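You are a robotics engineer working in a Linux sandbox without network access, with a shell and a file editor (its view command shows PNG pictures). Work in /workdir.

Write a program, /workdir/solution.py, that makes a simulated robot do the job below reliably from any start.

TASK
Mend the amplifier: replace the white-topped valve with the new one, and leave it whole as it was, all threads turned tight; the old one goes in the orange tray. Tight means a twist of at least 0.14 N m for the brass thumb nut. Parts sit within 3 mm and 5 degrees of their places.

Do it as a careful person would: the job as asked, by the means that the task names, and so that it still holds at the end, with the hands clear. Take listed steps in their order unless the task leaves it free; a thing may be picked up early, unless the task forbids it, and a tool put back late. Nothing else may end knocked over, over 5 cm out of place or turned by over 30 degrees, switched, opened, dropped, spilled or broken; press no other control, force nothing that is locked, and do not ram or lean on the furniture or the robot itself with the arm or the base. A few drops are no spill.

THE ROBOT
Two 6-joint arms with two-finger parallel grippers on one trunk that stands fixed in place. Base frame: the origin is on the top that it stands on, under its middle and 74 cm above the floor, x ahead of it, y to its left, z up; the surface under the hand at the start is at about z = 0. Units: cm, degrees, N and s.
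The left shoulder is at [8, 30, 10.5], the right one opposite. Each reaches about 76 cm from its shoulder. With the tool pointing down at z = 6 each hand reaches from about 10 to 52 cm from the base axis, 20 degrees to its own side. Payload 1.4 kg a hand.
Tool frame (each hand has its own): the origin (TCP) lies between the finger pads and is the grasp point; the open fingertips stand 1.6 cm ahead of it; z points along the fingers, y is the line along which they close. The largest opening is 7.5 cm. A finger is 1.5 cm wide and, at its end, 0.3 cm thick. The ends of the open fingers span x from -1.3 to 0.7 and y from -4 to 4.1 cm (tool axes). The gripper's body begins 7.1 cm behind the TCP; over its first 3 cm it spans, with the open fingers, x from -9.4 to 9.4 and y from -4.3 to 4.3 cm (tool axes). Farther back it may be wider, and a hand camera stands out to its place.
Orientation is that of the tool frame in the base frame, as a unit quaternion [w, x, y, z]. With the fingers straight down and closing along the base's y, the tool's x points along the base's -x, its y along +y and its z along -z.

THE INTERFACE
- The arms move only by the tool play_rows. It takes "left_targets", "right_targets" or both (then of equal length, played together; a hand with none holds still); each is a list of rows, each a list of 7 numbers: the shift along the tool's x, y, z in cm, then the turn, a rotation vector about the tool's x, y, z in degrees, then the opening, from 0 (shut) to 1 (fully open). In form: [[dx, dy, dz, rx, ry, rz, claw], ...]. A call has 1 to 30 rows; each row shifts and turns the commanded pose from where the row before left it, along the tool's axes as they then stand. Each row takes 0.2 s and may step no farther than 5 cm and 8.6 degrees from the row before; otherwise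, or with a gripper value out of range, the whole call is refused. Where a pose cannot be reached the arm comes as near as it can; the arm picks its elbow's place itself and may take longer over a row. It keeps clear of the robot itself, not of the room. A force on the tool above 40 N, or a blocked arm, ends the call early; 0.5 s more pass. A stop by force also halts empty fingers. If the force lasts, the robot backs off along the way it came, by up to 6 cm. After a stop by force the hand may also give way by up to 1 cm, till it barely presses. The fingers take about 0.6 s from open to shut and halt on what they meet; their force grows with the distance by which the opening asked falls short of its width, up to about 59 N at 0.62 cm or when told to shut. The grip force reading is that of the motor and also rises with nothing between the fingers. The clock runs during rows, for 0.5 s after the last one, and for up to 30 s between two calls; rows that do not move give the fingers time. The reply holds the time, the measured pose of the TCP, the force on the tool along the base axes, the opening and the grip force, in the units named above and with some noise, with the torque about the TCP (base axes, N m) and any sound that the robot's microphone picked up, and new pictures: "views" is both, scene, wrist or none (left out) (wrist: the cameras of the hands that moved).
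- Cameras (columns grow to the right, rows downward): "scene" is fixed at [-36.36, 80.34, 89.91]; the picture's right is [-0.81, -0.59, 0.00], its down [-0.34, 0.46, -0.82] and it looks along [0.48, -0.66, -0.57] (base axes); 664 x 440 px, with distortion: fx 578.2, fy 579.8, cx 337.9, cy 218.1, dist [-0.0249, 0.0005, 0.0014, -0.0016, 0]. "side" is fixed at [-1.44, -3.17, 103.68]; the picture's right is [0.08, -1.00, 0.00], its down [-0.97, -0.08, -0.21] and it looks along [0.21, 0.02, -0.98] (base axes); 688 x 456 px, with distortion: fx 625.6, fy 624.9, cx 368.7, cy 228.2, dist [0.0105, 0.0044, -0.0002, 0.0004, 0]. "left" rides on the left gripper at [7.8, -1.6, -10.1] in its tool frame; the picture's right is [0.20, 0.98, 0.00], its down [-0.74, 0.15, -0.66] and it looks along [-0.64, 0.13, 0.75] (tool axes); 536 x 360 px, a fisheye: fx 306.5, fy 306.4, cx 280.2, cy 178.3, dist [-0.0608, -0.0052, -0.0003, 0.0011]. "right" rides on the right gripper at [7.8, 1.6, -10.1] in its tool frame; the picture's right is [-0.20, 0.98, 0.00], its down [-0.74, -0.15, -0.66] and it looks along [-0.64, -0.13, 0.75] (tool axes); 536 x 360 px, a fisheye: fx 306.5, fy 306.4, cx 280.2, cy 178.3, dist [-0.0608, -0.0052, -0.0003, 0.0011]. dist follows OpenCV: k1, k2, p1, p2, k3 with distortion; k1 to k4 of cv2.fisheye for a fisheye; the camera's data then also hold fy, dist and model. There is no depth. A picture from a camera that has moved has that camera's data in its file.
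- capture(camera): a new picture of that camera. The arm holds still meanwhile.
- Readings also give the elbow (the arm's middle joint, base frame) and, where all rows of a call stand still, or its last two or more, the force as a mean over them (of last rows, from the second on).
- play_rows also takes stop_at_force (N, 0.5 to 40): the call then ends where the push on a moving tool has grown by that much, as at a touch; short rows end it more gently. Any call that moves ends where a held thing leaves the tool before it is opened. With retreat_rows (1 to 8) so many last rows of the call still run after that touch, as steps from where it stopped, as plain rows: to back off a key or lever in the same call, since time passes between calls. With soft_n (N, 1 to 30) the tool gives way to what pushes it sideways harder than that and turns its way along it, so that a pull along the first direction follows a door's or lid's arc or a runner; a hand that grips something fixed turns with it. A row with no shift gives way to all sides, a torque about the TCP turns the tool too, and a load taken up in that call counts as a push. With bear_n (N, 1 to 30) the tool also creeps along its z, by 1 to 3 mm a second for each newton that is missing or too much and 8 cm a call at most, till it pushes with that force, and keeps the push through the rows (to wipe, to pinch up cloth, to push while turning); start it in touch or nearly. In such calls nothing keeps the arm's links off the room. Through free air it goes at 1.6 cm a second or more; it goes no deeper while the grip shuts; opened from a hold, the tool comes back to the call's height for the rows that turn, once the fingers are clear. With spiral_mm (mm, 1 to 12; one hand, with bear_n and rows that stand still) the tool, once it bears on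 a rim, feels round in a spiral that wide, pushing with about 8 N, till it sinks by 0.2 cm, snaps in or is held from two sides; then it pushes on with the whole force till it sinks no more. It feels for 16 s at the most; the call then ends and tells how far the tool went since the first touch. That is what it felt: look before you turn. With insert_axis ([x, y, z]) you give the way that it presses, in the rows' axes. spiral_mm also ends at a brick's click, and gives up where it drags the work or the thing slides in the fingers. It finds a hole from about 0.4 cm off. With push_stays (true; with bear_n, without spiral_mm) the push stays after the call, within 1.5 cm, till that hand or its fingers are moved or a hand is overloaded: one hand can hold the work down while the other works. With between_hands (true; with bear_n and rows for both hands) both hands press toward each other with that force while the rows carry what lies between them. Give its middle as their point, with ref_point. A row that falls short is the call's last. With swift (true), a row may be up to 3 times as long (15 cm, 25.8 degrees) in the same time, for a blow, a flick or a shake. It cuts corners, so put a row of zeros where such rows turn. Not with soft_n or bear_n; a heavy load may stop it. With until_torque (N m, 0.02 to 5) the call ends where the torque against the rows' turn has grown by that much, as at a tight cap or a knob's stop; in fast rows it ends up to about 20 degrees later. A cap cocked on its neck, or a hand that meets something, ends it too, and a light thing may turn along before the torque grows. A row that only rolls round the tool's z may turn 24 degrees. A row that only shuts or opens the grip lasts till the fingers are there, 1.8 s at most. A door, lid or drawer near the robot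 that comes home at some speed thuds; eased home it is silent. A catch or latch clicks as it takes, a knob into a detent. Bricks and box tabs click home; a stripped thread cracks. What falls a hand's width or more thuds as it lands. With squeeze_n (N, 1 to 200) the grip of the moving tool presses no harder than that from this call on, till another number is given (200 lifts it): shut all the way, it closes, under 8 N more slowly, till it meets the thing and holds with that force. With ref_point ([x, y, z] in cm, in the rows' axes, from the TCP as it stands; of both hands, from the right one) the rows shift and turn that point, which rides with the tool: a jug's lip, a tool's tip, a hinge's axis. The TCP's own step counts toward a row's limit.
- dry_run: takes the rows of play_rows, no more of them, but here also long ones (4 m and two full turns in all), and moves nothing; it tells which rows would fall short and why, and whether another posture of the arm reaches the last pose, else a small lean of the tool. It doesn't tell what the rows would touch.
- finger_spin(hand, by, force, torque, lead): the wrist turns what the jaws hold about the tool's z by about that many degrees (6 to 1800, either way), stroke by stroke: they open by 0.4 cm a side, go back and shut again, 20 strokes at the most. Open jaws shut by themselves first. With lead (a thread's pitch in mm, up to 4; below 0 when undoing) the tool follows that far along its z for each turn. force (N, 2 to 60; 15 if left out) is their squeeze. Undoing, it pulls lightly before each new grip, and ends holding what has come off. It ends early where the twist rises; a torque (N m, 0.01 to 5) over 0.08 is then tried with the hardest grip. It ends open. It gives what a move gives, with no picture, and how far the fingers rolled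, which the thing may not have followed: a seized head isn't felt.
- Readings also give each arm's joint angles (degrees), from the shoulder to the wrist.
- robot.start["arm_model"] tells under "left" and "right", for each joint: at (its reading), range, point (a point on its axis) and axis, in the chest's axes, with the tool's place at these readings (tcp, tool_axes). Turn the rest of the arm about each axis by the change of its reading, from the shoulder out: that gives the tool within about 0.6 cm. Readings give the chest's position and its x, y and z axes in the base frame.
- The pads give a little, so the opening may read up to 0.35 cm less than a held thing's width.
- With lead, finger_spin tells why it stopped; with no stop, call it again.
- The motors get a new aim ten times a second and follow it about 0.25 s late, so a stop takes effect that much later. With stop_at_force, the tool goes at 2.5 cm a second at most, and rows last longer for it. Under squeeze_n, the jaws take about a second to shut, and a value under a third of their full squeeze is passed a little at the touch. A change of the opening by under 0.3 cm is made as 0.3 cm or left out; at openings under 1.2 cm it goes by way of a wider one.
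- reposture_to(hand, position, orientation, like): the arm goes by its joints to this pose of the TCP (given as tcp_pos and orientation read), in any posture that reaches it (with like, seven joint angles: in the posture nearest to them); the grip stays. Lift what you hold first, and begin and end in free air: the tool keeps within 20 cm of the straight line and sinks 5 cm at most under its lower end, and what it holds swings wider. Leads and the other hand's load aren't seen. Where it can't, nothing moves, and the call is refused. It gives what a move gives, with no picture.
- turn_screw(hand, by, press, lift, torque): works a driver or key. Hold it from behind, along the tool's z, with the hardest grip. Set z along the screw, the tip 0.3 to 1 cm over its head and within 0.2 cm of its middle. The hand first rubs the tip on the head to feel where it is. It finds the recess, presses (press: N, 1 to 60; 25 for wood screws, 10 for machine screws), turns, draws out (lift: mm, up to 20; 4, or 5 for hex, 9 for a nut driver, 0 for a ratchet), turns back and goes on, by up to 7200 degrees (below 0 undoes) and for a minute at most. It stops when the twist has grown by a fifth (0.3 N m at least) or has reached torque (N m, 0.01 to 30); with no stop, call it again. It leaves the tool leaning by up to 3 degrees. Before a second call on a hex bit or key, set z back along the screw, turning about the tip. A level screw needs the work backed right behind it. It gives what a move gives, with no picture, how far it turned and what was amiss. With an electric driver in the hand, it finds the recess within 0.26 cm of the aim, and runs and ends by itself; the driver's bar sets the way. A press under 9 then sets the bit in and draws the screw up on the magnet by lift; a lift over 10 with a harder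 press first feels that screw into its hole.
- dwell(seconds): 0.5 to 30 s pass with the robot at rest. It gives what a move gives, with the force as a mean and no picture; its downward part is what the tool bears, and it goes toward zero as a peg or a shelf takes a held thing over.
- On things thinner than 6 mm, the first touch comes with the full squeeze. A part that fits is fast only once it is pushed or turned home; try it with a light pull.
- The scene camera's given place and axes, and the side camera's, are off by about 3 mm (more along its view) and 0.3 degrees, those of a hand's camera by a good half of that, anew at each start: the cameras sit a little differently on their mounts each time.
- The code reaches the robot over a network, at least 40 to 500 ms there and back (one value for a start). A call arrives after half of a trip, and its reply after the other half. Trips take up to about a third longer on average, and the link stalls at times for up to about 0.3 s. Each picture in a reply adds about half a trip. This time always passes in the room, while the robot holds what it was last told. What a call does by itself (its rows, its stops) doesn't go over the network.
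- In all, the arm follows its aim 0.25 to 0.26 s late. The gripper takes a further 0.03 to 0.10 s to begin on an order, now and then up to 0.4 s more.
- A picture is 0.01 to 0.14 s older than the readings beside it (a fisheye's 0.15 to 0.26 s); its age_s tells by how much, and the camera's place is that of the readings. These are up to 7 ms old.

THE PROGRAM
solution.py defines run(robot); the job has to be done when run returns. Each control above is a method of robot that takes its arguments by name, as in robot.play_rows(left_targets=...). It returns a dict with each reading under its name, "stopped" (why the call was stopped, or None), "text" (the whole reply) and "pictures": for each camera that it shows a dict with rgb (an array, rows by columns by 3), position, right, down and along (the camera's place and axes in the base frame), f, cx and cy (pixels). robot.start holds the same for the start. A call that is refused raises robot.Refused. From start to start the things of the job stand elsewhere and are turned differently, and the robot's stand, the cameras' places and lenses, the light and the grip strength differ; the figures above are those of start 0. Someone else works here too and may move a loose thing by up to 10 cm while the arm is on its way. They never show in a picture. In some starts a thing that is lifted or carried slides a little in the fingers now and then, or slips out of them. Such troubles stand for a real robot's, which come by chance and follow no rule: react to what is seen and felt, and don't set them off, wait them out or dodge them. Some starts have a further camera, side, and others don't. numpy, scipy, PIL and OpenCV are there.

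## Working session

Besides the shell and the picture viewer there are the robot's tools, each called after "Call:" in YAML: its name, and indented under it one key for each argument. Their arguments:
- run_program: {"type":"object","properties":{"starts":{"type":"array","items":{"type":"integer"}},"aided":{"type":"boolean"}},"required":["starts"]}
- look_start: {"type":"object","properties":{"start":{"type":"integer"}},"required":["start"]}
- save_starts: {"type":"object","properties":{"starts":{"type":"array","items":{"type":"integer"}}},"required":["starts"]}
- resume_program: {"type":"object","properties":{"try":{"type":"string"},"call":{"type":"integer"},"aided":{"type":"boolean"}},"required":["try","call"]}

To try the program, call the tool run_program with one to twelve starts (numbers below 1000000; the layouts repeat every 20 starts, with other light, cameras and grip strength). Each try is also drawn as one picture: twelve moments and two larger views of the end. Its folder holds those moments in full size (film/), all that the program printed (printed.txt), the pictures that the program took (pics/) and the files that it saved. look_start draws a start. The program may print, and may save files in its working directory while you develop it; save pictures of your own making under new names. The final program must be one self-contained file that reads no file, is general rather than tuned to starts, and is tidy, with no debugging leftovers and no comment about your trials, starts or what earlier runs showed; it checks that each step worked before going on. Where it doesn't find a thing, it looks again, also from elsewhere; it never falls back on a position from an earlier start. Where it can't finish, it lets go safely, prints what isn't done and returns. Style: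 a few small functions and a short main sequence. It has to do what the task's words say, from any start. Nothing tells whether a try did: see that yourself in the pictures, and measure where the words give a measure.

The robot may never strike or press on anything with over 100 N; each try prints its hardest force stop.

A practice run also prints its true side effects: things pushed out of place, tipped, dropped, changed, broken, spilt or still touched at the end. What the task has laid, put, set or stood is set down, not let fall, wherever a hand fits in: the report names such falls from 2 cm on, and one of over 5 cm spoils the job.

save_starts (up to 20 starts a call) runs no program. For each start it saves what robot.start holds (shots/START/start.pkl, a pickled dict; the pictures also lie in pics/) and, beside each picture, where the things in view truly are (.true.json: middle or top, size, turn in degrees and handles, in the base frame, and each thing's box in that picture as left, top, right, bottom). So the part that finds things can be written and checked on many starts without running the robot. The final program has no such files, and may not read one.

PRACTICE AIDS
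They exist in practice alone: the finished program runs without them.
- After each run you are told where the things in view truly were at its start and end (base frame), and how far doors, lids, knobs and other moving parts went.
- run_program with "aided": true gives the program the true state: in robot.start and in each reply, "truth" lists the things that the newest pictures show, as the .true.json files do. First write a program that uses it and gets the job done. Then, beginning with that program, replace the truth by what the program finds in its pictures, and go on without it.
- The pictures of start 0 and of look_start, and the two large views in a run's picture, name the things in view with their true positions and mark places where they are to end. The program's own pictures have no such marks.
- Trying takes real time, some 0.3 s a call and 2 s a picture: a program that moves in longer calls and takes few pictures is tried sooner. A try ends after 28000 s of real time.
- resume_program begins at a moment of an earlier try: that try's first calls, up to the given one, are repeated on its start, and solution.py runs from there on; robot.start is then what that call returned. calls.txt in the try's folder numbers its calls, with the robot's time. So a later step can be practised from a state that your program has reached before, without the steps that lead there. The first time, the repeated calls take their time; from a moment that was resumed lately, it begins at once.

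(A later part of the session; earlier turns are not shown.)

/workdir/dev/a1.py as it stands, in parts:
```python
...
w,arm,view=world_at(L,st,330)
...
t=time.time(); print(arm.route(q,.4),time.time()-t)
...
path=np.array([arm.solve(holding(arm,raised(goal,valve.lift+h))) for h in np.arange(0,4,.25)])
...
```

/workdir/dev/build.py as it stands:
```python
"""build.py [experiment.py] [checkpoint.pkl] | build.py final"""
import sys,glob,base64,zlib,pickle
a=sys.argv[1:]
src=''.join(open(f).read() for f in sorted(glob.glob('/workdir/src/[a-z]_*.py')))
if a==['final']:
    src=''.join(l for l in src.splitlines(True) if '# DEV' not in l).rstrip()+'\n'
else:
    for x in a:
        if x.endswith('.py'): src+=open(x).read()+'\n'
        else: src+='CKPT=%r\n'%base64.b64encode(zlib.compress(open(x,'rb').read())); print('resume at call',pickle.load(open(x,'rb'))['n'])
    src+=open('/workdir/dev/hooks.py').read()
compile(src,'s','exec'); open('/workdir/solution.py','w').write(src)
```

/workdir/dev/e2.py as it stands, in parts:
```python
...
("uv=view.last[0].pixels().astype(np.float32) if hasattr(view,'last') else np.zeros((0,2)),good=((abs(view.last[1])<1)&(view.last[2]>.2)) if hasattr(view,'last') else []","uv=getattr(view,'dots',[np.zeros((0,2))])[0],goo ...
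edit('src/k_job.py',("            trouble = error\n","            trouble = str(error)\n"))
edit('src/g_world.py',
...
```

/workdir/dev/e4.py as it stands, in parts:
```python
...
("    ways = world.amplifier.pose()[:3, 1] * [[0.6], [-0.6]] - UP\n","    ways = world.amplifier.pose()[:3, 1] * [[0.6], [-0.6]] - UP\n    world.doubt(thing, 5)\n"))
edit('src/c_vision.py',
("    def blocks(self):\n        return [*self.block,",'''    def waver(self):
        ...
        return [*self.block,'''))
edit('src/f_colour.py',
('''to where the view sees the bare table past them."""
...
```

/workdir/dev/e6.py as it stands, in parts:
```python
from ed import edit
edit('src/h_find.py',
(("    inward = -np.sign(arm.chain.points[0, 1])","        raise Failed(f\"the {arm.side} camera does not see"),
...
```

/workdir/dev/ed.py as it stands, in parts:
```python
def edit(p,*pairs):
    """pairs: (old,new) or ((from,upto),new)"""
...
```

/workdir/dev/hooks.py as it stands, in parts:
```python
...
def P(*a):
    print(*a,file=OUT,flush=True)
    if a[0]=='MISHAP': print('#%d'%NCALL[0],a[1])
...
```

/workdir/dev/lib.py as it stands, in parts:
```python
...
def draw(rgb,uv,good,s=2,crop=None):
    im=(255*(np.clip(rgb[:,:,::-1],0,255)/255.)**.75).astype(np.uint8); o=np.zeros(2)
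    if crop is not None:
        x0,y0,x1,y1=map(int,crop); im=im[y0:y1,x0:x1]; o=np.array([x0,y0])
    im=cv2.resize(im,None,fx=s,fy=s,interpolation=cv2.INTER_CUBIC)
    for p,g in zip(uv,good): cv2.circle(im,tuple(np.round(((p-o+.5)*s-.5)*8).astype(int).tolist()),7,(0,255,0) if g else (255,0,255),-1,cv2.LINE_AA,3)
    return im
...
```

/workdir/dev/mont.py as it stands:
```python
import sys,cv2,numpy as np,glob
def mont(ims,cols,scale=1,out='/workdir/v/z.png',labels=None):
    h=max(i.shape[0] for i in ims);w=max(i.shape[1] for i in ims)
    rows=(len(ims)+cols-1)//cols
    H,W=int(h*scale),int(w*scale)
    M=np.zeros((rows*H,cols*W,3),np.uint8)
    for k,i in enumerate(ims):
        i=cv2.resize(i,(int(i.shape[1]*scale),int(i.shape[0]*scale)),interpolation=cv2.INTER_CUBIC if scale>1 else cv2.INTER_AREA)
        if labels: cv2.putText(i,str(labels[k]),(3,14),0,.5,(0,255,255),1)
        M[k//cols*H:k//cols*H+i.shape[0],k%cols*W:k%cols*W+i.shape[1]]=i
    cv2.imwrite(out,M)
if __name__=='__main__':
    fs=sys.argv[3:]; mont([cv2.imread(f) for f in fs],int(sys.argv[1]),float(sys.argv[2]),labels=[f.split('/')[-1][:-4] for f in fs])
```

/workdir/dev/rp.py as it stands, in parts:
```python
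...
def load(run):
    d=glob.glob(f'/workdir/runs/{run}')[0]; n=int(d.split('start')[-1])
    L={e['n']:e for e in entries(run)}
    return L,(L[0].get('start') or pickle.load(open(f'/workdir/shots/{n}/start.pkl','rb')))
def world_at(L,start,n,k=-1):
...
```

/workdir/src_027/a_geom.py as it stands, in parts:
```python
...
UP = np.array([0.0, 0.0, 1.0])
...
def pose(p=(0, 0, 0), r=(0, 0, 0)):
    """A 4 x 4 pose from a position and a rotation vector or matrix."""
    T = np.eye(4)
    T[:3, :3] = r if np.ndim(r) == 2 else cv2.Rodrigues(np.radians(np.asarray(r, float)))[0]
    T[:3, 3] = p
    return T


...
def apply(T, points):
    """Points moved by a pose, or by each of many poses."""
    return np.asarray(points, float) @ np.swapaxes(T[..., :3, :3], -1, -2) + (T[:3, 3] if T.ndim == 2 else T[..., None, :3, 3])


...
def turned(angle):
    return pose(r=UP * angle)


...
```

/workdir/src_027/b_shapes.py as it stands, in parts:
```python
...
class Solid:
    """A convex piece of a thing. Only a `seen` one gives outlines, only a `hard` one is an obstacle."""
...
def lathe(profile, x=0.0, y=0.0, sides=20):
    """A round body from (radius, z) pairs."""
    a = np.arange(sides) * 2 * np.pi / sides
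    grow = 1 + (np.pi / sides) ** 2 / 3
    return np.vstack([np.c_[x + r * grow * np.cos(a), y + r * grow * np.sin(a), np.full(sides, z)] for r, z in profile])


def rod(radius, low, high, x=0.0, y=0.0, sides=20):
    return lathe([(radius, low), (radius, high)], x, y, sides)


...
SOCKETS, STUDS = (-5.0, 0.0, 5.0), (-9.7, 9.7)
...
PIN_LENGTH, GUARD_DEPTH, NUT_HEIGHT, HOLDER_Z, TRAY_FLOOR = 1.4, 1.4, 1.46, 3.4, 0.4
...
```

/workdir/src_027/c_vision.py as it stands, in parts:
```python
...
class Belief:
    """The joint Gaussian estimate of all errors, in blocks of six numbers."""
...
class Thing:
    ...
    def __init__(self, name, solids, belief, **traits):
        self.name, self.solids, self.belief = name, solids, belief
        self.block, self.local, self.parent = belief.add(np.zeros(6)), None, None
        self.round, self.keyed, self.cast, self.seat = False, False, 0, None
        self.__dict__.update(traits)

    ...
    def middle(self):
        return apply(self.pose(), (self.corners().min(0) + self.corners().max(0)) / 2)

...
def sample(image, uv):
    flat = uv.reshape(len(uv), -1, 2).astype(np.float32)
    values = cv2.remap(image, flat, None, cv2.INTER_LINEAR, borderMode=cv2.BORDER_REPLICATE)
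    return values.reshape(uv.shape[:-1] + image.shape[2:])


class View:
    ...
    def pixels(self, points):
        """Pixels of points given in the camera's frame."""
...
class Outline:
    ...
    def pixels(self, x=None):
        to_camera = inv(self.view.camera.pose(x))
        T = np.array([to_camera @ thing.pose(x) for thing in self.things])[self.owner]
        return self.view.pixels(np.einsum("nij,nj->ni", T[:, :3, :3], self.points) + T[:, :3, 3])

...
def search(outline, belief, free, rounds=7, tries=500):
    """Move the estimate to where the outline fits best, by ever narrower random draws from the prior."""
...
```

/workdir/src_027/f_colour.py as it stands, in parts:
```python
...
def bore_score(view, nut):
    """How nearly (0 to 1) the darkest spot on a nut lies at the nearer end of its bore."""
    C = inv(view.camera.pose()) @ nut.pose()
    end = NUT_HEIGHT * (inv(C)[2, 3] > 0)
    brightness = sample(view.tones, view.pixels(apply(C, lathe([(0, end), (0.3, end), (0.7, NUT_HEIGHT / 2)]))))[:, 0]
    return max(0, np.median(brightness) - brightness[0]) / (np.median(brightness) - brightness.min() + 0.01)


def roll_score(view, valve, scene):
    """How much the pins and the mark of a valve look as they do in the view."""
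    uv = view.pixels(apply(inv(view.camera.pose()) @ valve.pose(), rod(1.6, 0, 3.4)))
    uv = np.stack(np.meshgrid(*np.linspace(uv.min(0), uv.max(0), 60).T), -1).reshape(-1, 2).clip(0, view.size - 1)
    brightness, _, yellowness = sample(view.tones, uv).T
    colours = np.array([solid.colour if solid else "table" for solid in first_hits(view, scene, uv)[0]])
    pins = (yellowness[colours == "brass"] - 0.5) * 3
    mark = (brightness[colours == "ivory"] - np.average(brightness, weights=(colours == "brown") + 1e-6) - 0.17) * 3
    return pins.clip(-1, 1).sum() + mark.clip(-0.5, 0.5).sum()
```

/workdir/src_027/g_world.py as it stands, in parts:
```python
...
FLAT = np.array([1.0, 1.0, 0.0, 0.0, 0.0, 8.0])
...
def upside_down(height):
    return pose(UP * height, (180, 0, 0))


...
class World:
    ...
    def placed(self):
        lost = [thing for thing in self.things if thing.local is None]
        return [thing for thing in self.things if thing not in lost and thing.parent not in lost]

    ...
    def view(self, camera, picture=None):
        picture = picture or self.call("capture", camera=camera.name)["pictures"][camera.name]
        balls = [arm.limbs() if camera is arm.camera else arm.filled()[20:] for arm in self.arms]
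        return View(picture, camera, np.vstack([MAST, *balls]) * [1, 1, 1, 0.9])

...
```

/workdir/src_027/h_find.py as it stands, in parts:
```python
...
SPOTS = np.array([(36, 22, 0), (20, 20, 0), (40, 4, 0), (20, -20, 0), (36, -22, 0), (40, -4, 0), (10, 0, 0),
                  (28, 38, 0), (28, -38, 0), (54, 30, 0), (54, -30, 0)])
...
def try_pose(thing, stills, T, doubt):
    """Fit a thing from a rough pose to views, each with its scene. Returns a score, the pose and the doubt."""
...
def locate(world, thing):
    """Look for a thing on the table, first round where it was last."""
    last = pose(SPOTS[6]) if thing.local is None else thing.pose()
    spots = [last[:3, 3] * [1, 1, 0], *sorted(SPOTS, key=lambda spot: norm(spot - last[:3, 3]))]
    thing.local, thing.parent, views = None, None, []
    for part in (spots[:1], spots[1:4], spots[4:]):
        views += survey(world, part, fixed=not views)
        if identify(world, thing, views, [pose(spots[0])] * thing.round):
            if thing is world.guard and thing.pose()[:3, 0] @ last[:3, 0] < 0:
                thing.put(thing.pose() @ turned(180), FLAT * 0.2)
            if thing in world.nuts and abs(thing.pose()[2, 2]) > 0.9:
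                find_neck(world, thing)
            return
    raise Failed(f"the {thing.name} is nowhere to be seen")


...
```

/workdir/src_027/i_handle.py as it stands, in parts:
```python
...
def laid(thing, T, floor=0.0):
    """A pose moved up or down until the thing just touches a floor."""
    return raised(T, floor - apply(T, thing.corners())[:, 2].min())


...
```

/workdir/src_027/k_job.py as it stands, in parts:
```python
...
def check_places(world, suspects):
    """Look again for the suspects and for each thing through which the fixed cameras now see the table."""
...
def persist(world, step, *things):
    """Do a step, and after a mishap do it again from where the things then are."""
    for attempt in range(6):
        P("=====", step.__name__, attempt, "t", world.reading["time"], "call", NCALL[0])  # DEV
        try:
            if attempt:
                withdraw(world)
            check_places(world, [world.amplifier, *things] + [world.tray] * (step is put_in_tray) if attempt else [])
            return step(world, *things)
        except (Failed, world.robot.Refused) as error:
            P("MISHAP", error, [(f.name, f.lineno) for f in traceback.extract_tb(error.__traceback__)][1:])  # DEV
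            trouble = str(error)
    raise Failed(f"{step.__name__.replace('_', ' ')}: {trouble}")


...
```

```bash
cd /workdir/dev; cat > gd1.py <<'E'
from rp import *
import lib; lib.P=lambda *a:None
ims=[]
def one(run,n,k,hyp,crop=None,sc=1.2):
    L,st=load(run); w,arm,view=world_at(L,st,n); t=w.things[k]; T=t.pose()
    twin=t.twin(Belief()); v=copy.copy(view); v.camera=view.camera.twin(twin.belief)
    scene=[o.twin(Belief()) for o in w.scene() if o is not t]
    r=try_pose(twin,[(v,scene)],T@hyp,FLAT*.3); print(run,n,r[0])
    rgb=list(L[n]['reply']['pictures'].values())[0]['rgb']; c=v.dots[0].mean(0).astype(int); h=crop
    x,y=np.clip(c-[h,h*3//4],0,[536-2*h,360-h*3//2])
    ims.append(draw(rgb,*v.dots,300/h,(x,y,x+2*h,y+h*3//2)))
import subprocess
for run in ('027_start31','027_start23','027_start26'):
    o=subprocess.getoutput(f"grep -A1 'recognise guard.*lean 180' /workdir/runs/{run}/log.txt | grep -o '#[0-9]*' | head -2").split()
    for n in o[:2 if run.endswith('31') else 1]: one(run,int(n[1:]),3,np.eye(4),130)
one('027_start33',373,5,np.eye(4),50); one('027_start33',373,5,upside_down(NUT_HEIGHT),50)
mont(ims,3)
E
python3 gd1.py; sed -n '/def guard_solids/,/^def nut/p' ../src/b_shapes.py; sed -n '/^def draw/,/^def /p' lib.py | head -12
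```

```text
027_start31 539 0.8321167883211679
027_start31 718 0.8333333333333334
027_start23 415 0.851063829787234
027_start26 453 0.7
027_start33 373 0.5519703755776089
027_start33 373 0.538293653773883
def guard_solids():
    solids = [Solid(box((-11, 11), (-2.6, 2.6), (-0.2, 0)), "metal")]
    solids += [Solid(box((-11, 11), (s * 2.6, s * 2.4), (-GUARD_DEPTH, -0.1)), "metal") for s in (-1, 1)]
    holes = [(1.4 * i, 1.2 * j) for i in range(-5, 6) for j in (-1, 0, 1)] + [(x, 0) for x in STUDS]
    return solids + [Solid(rod(0.335, 0, 0.01, x, y, 10), "hole", hard=False) for x, y in holes]


def nut_solids():
def draw(rgb,uv,good,s=2,crop=None):
    im=(255*(np.clip(rgb[:,:,::-1],0,255)/255.)**.75).astype(np.uint8); o=np.zeros(2)
    if crop is not None:
        x0,y0,x1,y1=map(int,crop); im=im[y0:y1,x0:x1]; o=np.array([x0,y0])
    im=cv2.resize(im,None,fx=s,fy=s,interpolation=cv2.INTER_CUBIC)
    for p,g in zip(uv,good): cv2.circle(im,tuple(np.round(((p-o+.5)*s-.5)*8).astype(int).tolist()),7,(0,255,0) if g else (255,0,255),-1,cv2.LINE_AA,3)
    return im
def overlay(view,s=2,crop=None):
```

View /workdir/v/z.png

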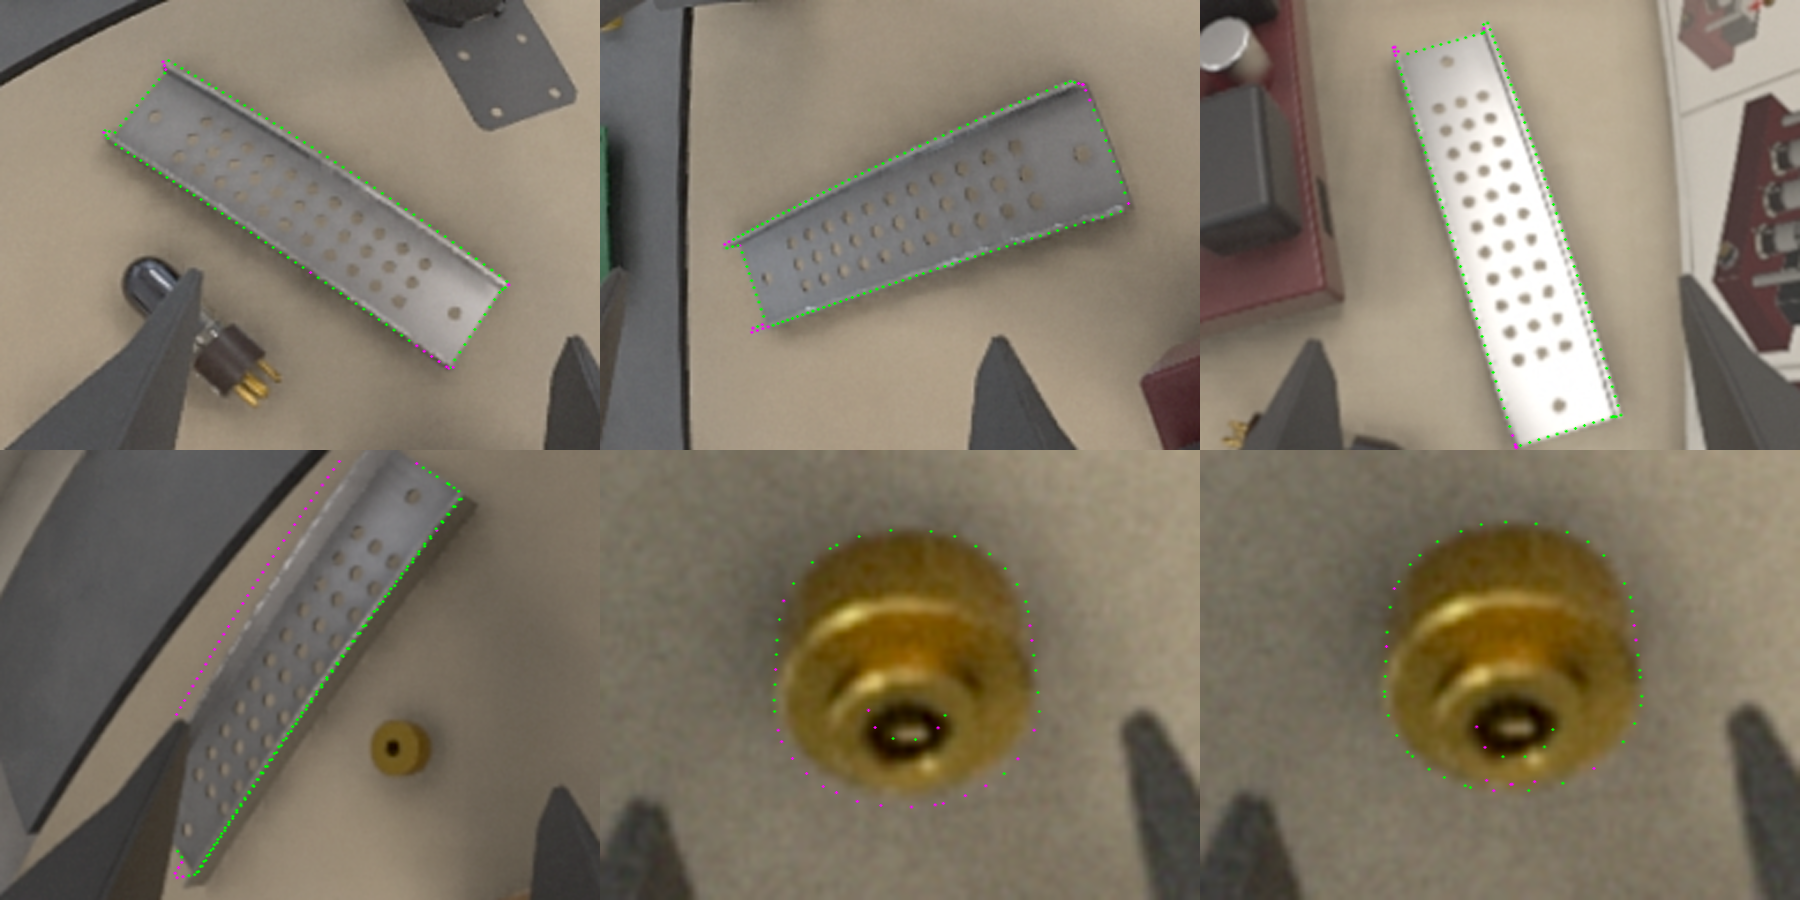

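```bash
cd /workdir/dev; cat > gd2.py <<'E'
from rp import *
import lib,subprocess; lib.P=lambda *a:None
holes = [(1.4 * i, 1.2 * j) for i in range(-5, 6) for j in (-1, 0, 1)] + [(x, 0) for x in STUDS]
def one(L,st,n,ns):
    w,_,_=world_at(L,st,n); T=w.guard.pose(); T=laid(w.guard,T)
    views=[world_at(L,st,m) for m in ns]; out=[]
    for extra in ([],[Solid(rod(0.335,-.21,-.2,x,y,10),'table',hard=False) for x,y in holes]):
        twin=w.guard.twin(Belief()); twin.solids=twin.solids+extra; stills=[]
        for ww,_,view in views:
            v=copy.copy(view); v.camera=view.camera.twin(twin.belief); stills.append((v,[o.twin(Belief()) for o in ww.scene() if o is not ww.guard]))
        out.append(['%.2f'%try_pose(twin,stills,pose((.4,-.3,0))@X@turned(3),FLAT)[0] for X in (T,T@upside_down(-GUARD_DEPTH))])
    print(ns,*out,flush=True)
for run in sys.argv[1:]:
    L,st=load(run)
    o=[int(x[1:]) for x in subprocess.getoutput(f"grep -A1 'recognise guard.*lean 180' /workdir/runs/{run}/log.txt | grep -o '#[0-9]*'").split()]
    caps=[m for m in sorted(L) if L[m].get('control')=='capture']
    for n in o: one(L,st,n,caps[caps.index(n)-2:caps.index(n)+1])
    if run.endswith('31'):
        c=[m for m in caps if m>380 and 'fits' not in L[m]]
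        one(L,st,o[0],c[:3]); one(L,st,o[0],c[3:6])
E
(python3 gd2.py 027_start31 027_start20 > /tmp/a.txt 2>&1 &  python3 gd2.py 027_start23 027_start26 > /tmp/b.txt 2>&1; wait); cat /tmp/a.txt /tmp/b.txt
cat > nu3.py <<'E'
from rp import *
import lib,subprocess; lib.P=lambda *a:None
D=[]
for run in sorted(os.path.basename(d) for d in glob.glob('/workdir/runs/027_*')):
    o=[int(x[1:]) for x in subprocess.getoutput(f"grep -E -A1 'recognise thumb nut \\[[-0-9. ]{{6,12}}\\]' /workdir/runs/{run}/log.txt | grep -o '#[0-9]*'").split()]
    if not o: continue
    L,st=load(run)
    for n in o:
        w,arm,view=world_at(L,st,n); nut=w.things[L[n]['fits'][0]['things'][0]]
        twin=nut.twin(Belief()); v=copy.copy(view); v.camera=view.camera.twin(twin.belief)
        D.append((run,n,twin,v,[o.twin(Belief()) for o in w.scene() if o is not nut],pose(nut.middle()-UP*NUT_HEIGHT/2)))
        D[-1][3].rgb=list(L[n]['reply']['pictures'].values())[0]['rgb']
ims=[]
for run,n,twin,v,scene,T in D:
    row=[]
    for dz in (0,.15):
        r=[]
        for X in (T,T@upside_down(NUT_HEIGHT)):
            s=try_pose(twin,[(v,scene)],X,FLAT*.4+[0,0,dz,0,0,0])[0]; b=bore_score(v,twin); r.append((s-.25*(b-.45),b))
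        row.append('%.2f %.2f bore %.2f %.2f'%(r[0][0],r[1][0],r[0][1],r[1][1]))
    print(run,n,' | '.join(row)); c=v.dots[0].mean(0).astype(int)
    ims.append(draw(v.rgb,[],[],3,(c[0]-36,c[1]-36,c[0]+36,c[1]+36)))
mont(ims,7)
E
python3 nu3.py
```

```text
[535, 537, 539] ['0.85', '0.54'] ['0.84', '0.54']
[714, 716, 718] ['0.75', '0.47'] ['0.82', '0.47']
[397, 399, 401] ['0.58', '0.48'] ['0.81', '0.48']
[403, 405, 407] ['0.50', '0.28'] ['0.74', '0.28']
[346, 348, 350] ['0.75', '0.42'] ['0.83', '0.42']
[409, 412, 415] ['0.73', '0.51'] ['0.85', '0.51']
[446, 450, 453] ['0.73', '0.44'] ['0.76', '0.44']
027_start22 258 0.43 0.71 bore 0.41 0.77 | 0.42 0.72 bore 0.06 0.75
027_start22 643 0.44 0.71 bore 0.00 0.76 | 0.48 0.68 bore 0.00 0.76
027_start22 671 0.37 0.68 bore 0.47 0.80 | 0.41 0.68 bore 0.39 0.81
027_start22 699 0.59 0.75 bore 0.00 0.00 | 0.63 0.74 bore 0.00 0.00
027_start22 784 0.71 0.65 bore 0.84 0.35 | 0.77 0.64 bore 0.82 0.34
027_start24 535 0.77 0.54 bore 0.90 0.26 | 0.76 0.60 bore 0.87 0.30
027_start25 353 0.40 0.74 bore 0.65 0.00 | 0.54 0.73 bore 0.00 0.00
027_start25 867 0.77 0.57 bore 0.69 0.43 | 0.79 0.56 bore 0.70 0.39
027_start27 202 0.44 0.73 bore 0.00 0.00 | 0.48 0.73 bore 0.00 0.00
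027_start27 582 0.72 0.62 bore 0.93 0.19 | 0.71 0.66 bore 0.93 0.19
027_start31 317 0.78 0.59 bore 0.97 0.04 | 0.77 0.64 bore 0.97 0.01
027_start32 754 0.81 0.56 bore 0.94 0.22 | 0.80 0.65 bore 0.94 0.24
027_start33 373 0.45 0.65 bore 0.78 0.00 | 0.47 0.64 bore 0.77 0.00
027_start33 906 0.42 0.71 bore 0.17 0.00 | 0.49 0.71 bore 0.17 0.00
027_start33 929 0.43 0.74 bore 0.00 0.40 | 0.46 0.75 bore 0.00 0.38
027_start33 996 0.80 0.61 bore 0.88 0.37 | 0.79 0.62 bore 0.87 0.34
```

View /workdir/v/z.png

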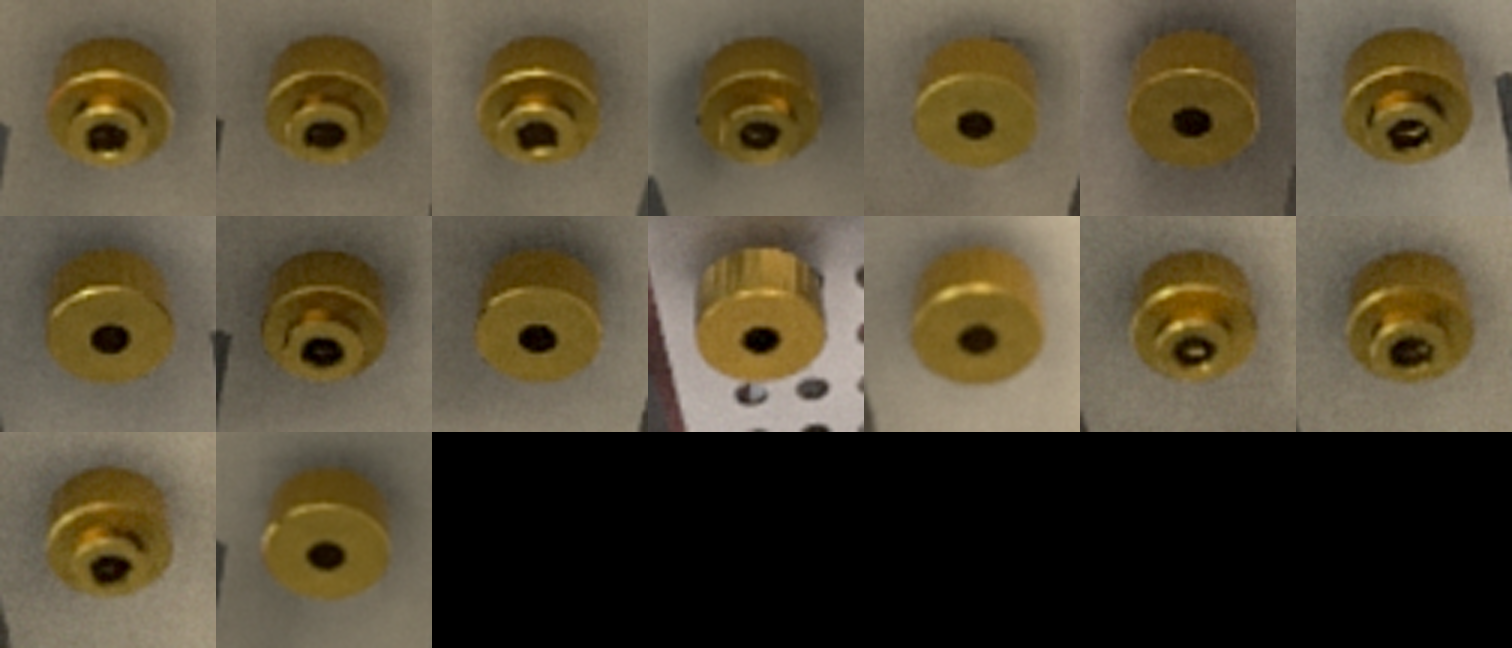

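```bash
cd /workdir/dev; sed -n '/^def lathe/,/^def [a-k,m-z]/p' ../src/b_shapes.py | head -8; cat > e8.py <<'E'
from ed import edit
edit('src/f_colour.py',
(("    brightness = sample(view.tones, view.pixels(apply(C, lathe([(0, end)","\n\ndef roll_score"),
'''    brightness = np.array([sample(view.tones, view.pixels(apply(C, lathe([ring]))))[:, 0] for ring in ((0.18, end), (0.4, end), (0.7, NUT_HEIGHT / 2))])
    return max(0, np.median(brightness[2]) - np.median(brightness[0])) / (np.median(brightness[2]) - brightness.min() + 0.01)
'''))
edit('src/b_shapes.py',
('''    return solids + [Solid(rod(0.335, 0, 0.01, x, y, 10), "hole", hard=False) for x, y in holes]''',
'''    return solids + [Solid(rod(0.335, z, z + 0.01, x, y, 10), colour, hard=False) for x, y in holes for z, colour in ((0, "hole"), (-0.21, "table"))]'''))
edit('src/c_vision.py',("self.round, self.keyed, self.cast, self.seat = False, False, 0, None","self.round, self.keyed, self.cast, self.seat, self.last = False, False, 0, None, pose((10, 0, 0))"))
edit('src/h_find.py',("    last = pose(SPOTS[6]) if thing.local is None else thing.pose()","    last = thing.last = thing.last if thing.local is None else thing.pose()"))
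edit('src/k_job.py',
('''    for attempt in range(6):
        P("====="''','''    needed = {*things, world.tray} if step is put_in_tray else set(things)
    for attempt in range(6):
        P("====="'''),
("check_places(world, [world.amplifier, *things] + [world.tray] * (step is put_in_tray) if attempt else [])","check_places(world, needed | {world.amplifier} if attempt else needed - set(world.placed()))"))
E
python3 e8.py; python3 nu3.py | cut -d'|' -f1
```

```text
def lathe(profile, x=0.0, y=0.0, sides=20):
    """A round body from (radius, z) pairs."""
    a = np.arange(sides) * 2 * np.pi / sides
    grow = 1 + (np.pi / sides) ** 2 / 3
    return np.vstack([np.c_[x + r * grow * np.cos(a), y + r * grow * np.sin(a), np.full(sides, z)] for r, z in profile])


def rod(radius, low, high, x=0.0, y=0.0, sides=20):
027_start22 258 0.43 0.71 bore 0.10 0.84 
027_start22 643 0.44 0.71 bore 0.12 0.82 
027_start22 671 0.37 0.68 bore 0.17 0.89 
027_start22 699 0.59 0.75 bore 0.01 0.85 
027_start22 784 0.71 0.65 bore 0.92 0.14 
027_start24 535 0.77 0.54 bore 0.90 0.11 
027_start25 353 0.40 0.74 bore 0.21 0.82 
027_start25 867 0.77 0.57 bore 0.91 0.16 
027_start27 202 0.44 0.73 bore 0.00 0.87 
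027_start27 582 0.72 0.62 bore 0.90 0.03 
027_start31 317 0.78 0.59 bore 0.92 0.00 
027_start32 754 0.81 0.56 bore 0.89 0.08 
027_start33 373 0.45 0.65 bore 0.18 0.75 
027_start33 906 0.42 0.71 bore 0.05 0.81 
027_start33 929 0.43 0.74 bore 0.00 0.87 
027_start33 996 0.80 0.61 bore 0.91 0.16 
```

```bash
cd /workdir/dev; python3 build.py; cat exact3.py | head -30; export OMP_NUM_THREADS=1; timeout 500 python3 exact3.py 027_start22 262 2>&1 | tail -3; paste -d'\n' <(grep "recognise thumb" /tmp/exact/log.txt | cut -c20-120) <(grep "recognise thumb" ../runs/027_start22/log.txt | cut -c20-120) | head -22
```

```text
"""exact.py run : replay a run's own solution.py on its logged replies, reporting memory"""
import sys,os,glob,resource,time,numpy as np
from lib import entries,Pic
L=entries(sys.argv[1]); d=glob.glob('/workdir/runs/'+sys.argv[1])[0]
for e in L: e.pop('fits',None)
os.makedirs('/tmp/exact',exist_ok=True); os.chdir('/tmp/exact')
class R:
    class Refused(Exception): pass
    start=L[0]['start']; n=0; peak=0
    def __getattr__(s,name):
        def f(**a):
            R.n+=1
            if R.n>=len(L): print('end of log',name,rss()); os._exit(0)
            e=L[R.n]
            if e['control']!=name: print('diverged at',R.n,name,e['control']); os._exit(0)
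            pk=resource.getrusage(0).ru_maxrss//1024
            if pk>R.peak+40: R.peak=pk; print(R.n,'rss',rss(),'peak',pk,flush=True)
            r=dict(e['reply']); r['pictures']={c:dict(p,rgb=np.ascontiguousarray(p['rgb'])) for c,p in (r.get('pictures') or {}).items()}
            return r
        return f
R.peak=1e9; del L[int(sys.argv[2]):]; G={}; exec(compile(open('/workdir/solution.py').read(),'solution.py','exec'),G); print('base',rss()); G['run'](R())
 [0.81] [27.71 31.39  0.01] lean 0
 [0.84] [27.71 31.39  0.01] lean 0

 [0.56 0.46 0.33 0.47 0.54 0.38 0.34 0.4  0.84 0.44] [17.26 39.72  1.03] lean 90

 [0.36 0.36 0.26 0.35 0.47 0.27 0.25 0.36 0.7  0.59] [17.21 39.58  1.03] lean 90

 [0.34 0.29 0.35 0.34 0.48 0.32 0.24 0.34 0.74 0.74] [17.2  39.57  1.03] lean 90

 [0.36 0.35 0.38 0.21 0.41 0.81 0.32 0.25 0.33 0.3 ] [26.64 35.22  1.03] lean 90

 [0.35 0.25 0.31 0.22 0.43 0.81 0.38 0.26 0.26 0.28] [26.7  35.17  1.03] lean 90

 [0.26 0.18 0.31 0.23 0.26 0.79 0.33 0.26 0.27 0.31] [26.73 35.26  1.03] lean 90

 [0.62 0.87 0.45 0.3  0.33 0.34 0.47 0.45 0.42 0.4 ] [32.11 28.6   1.46] lean 180

 [0.67 0.85 0.42 0.36 0.32 0.36 0.33 0.39 0.36 0.35] [32.14 28.55  1.46] lean 180

 [0.68 0.85 0.39 0.3  0.35 0.33 0.28 0.37 0.38 0.38] [32.17 28.58  1.46] lean 180

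 [0.27 0.76] [32.24 28.53  1.46] lean 180
```

```bash
cd /workdir/dev; cat > nu4.py <<'E'
from rp import *
import lib,re; lib.P=lambda *a:None
for run in sys.argv[1:]:
    lines=[l for l in open(f'/workdir/runs/{run}/log.txt') if 'recognise thumb' in l or ' look ' in l]; L,st=load(run)
    caps=[m for m in sorted(L) if L[m].get('control')=='capture']
    for i,l in enumerate(lines):
        if ' look ' in l and all('recognise' in x for x in lines[i-3:i]) and i>3 and re.search(r'look \w\w nut \S+$',l):
            n=int(l.split()[0][1:]); w,_,_=world_at(L,st,n); k=L[n]['fits'][0]['things'][0]; nut=w.things[k]; twin=nut.twin(Belief()); stills=[]
            for m in caps[caps.index(n)-2:caps.index(n)+1]:
                ww,_,view=world_at(L,st,m); v=copy.copy(view); v.camera=view.camera.twin(twin.belief); stills.append((v,[o.twin(Belief()) for o in ww.scene() if o is not ww.things[k]]))
            mid=nut.middle(); base=pose([mid[0]+.3,mid[1]-.2,14.8*(mid[2]>10)])
            r=np.array([try_pose(twin,stills,base@X,FLAT)[0] for X in nut.rests]); old=np.array(lines[i-1].split('[')[1].split(']')[0].split(),float)[-10:]
            f=lambda r:'%.2f %.2f %.2f'%(r[0],r[1],r[2:].max())
            print(run[-2:],n,'old',f(old),'new',f(r),flush=True)
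E
export OMP_NUM_THREADS=1; (timeout 500 python3 nu4.py 027_start22 027_start27 026_start108 > /tmp/a.txt 2>&1 &  timeout 500 python3 nu4.py 027_start33 027_start25 > /tmp/b.txt 2>&1; wait); cat /tmp/a.txt /tmp/b.txt
```

```text
22 203 old 0.34 0.29 0.74 new 0.34 0.31 0.78
22 230 old 0.26 0.18 0.79 new 0.29 0.16 0.76
22 256 old 0.68 0.85 0.39 new 0.67 0.84 0.45
22 641 old 0.67 0.88 0.47 new 0.69 0.86 0.52
22 669 old 0.56 0.66 0.43 new 0.57 0.72 0.48
22 696 old 0.69 0.79 0.44 new 0.70 0.83 0.47
22 732 old 0.25 0.26 0.71 new 0.26 0.23 0.73
22 754 old 0.29 0.31 0.59 new 0.28 0.29 0.67
22 782 old 0.79 0.68 0.39 new 0.77 0.63 0.43
27 172 old 0.40 0.30 0.75 new 0.39 0.27 0.76
27 200 old 0.68 0.80 0.37 new 0.68 0.81 0.44
27 525 old 0.34 0.28 0.76 new 0.35 0.27 0.78
27 553 old 0.30 0.20 0.75 new 0.29 0.20 0.74
27 580 old 0.83 0.76 0.41 new 0.80 0.71 0.43
08 632 old 0.70 0.76 0.32 new 0.67 0.69 0.31
08 672 old 0.86 0.72 0.33 new 0.82 0.69 0.37
33 292 old 0.28 0.27 0.65 new 0.29 0.28 0.66
33 319 old 0.34 0.26 0.74 new 0.32 0.25 0.73
33 345 old 0.28 0.25 0.65 new 0.28 0.25 0.41
33 371 old 0.70 0.77 0.43 new 0.68 0.81 0.47
33 903 old 0.70 0.82 0.45 new 0.66 0.82 0.49
33 927 old 0.62 0.81 0.47 new 0.64 0.81 0.50
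33 966 old 0.28 0.17 0.76 new 0.25 0.20 0.76
33 994 old 0.82 0.78 0.38 new 0.79 0.71 0.41
25 294 old 0.31 0.25 0.78 new 0.31 0.25 0.71
25 319 old 0.31 0.29 0.64 new 0.30 0.21 0.75
25 351 old 0.65 0.79 0.42 new 0.61 0.73 0.44
25 748 old 0.28 0.25 0.67 new 0.26 0.27 0.67
25 776 old 0.26 0.25 0.51 new 0.27 0.22 0.52
25 810 old 0.34 0.26 0.65 new 0.34 0.23 0.71
25 840 old 0.33 0.34 0.70 new 0.33 0.34 0.73
25 865 old 0.85 0.70 0.38 new 0.85 0.67 0.37
```

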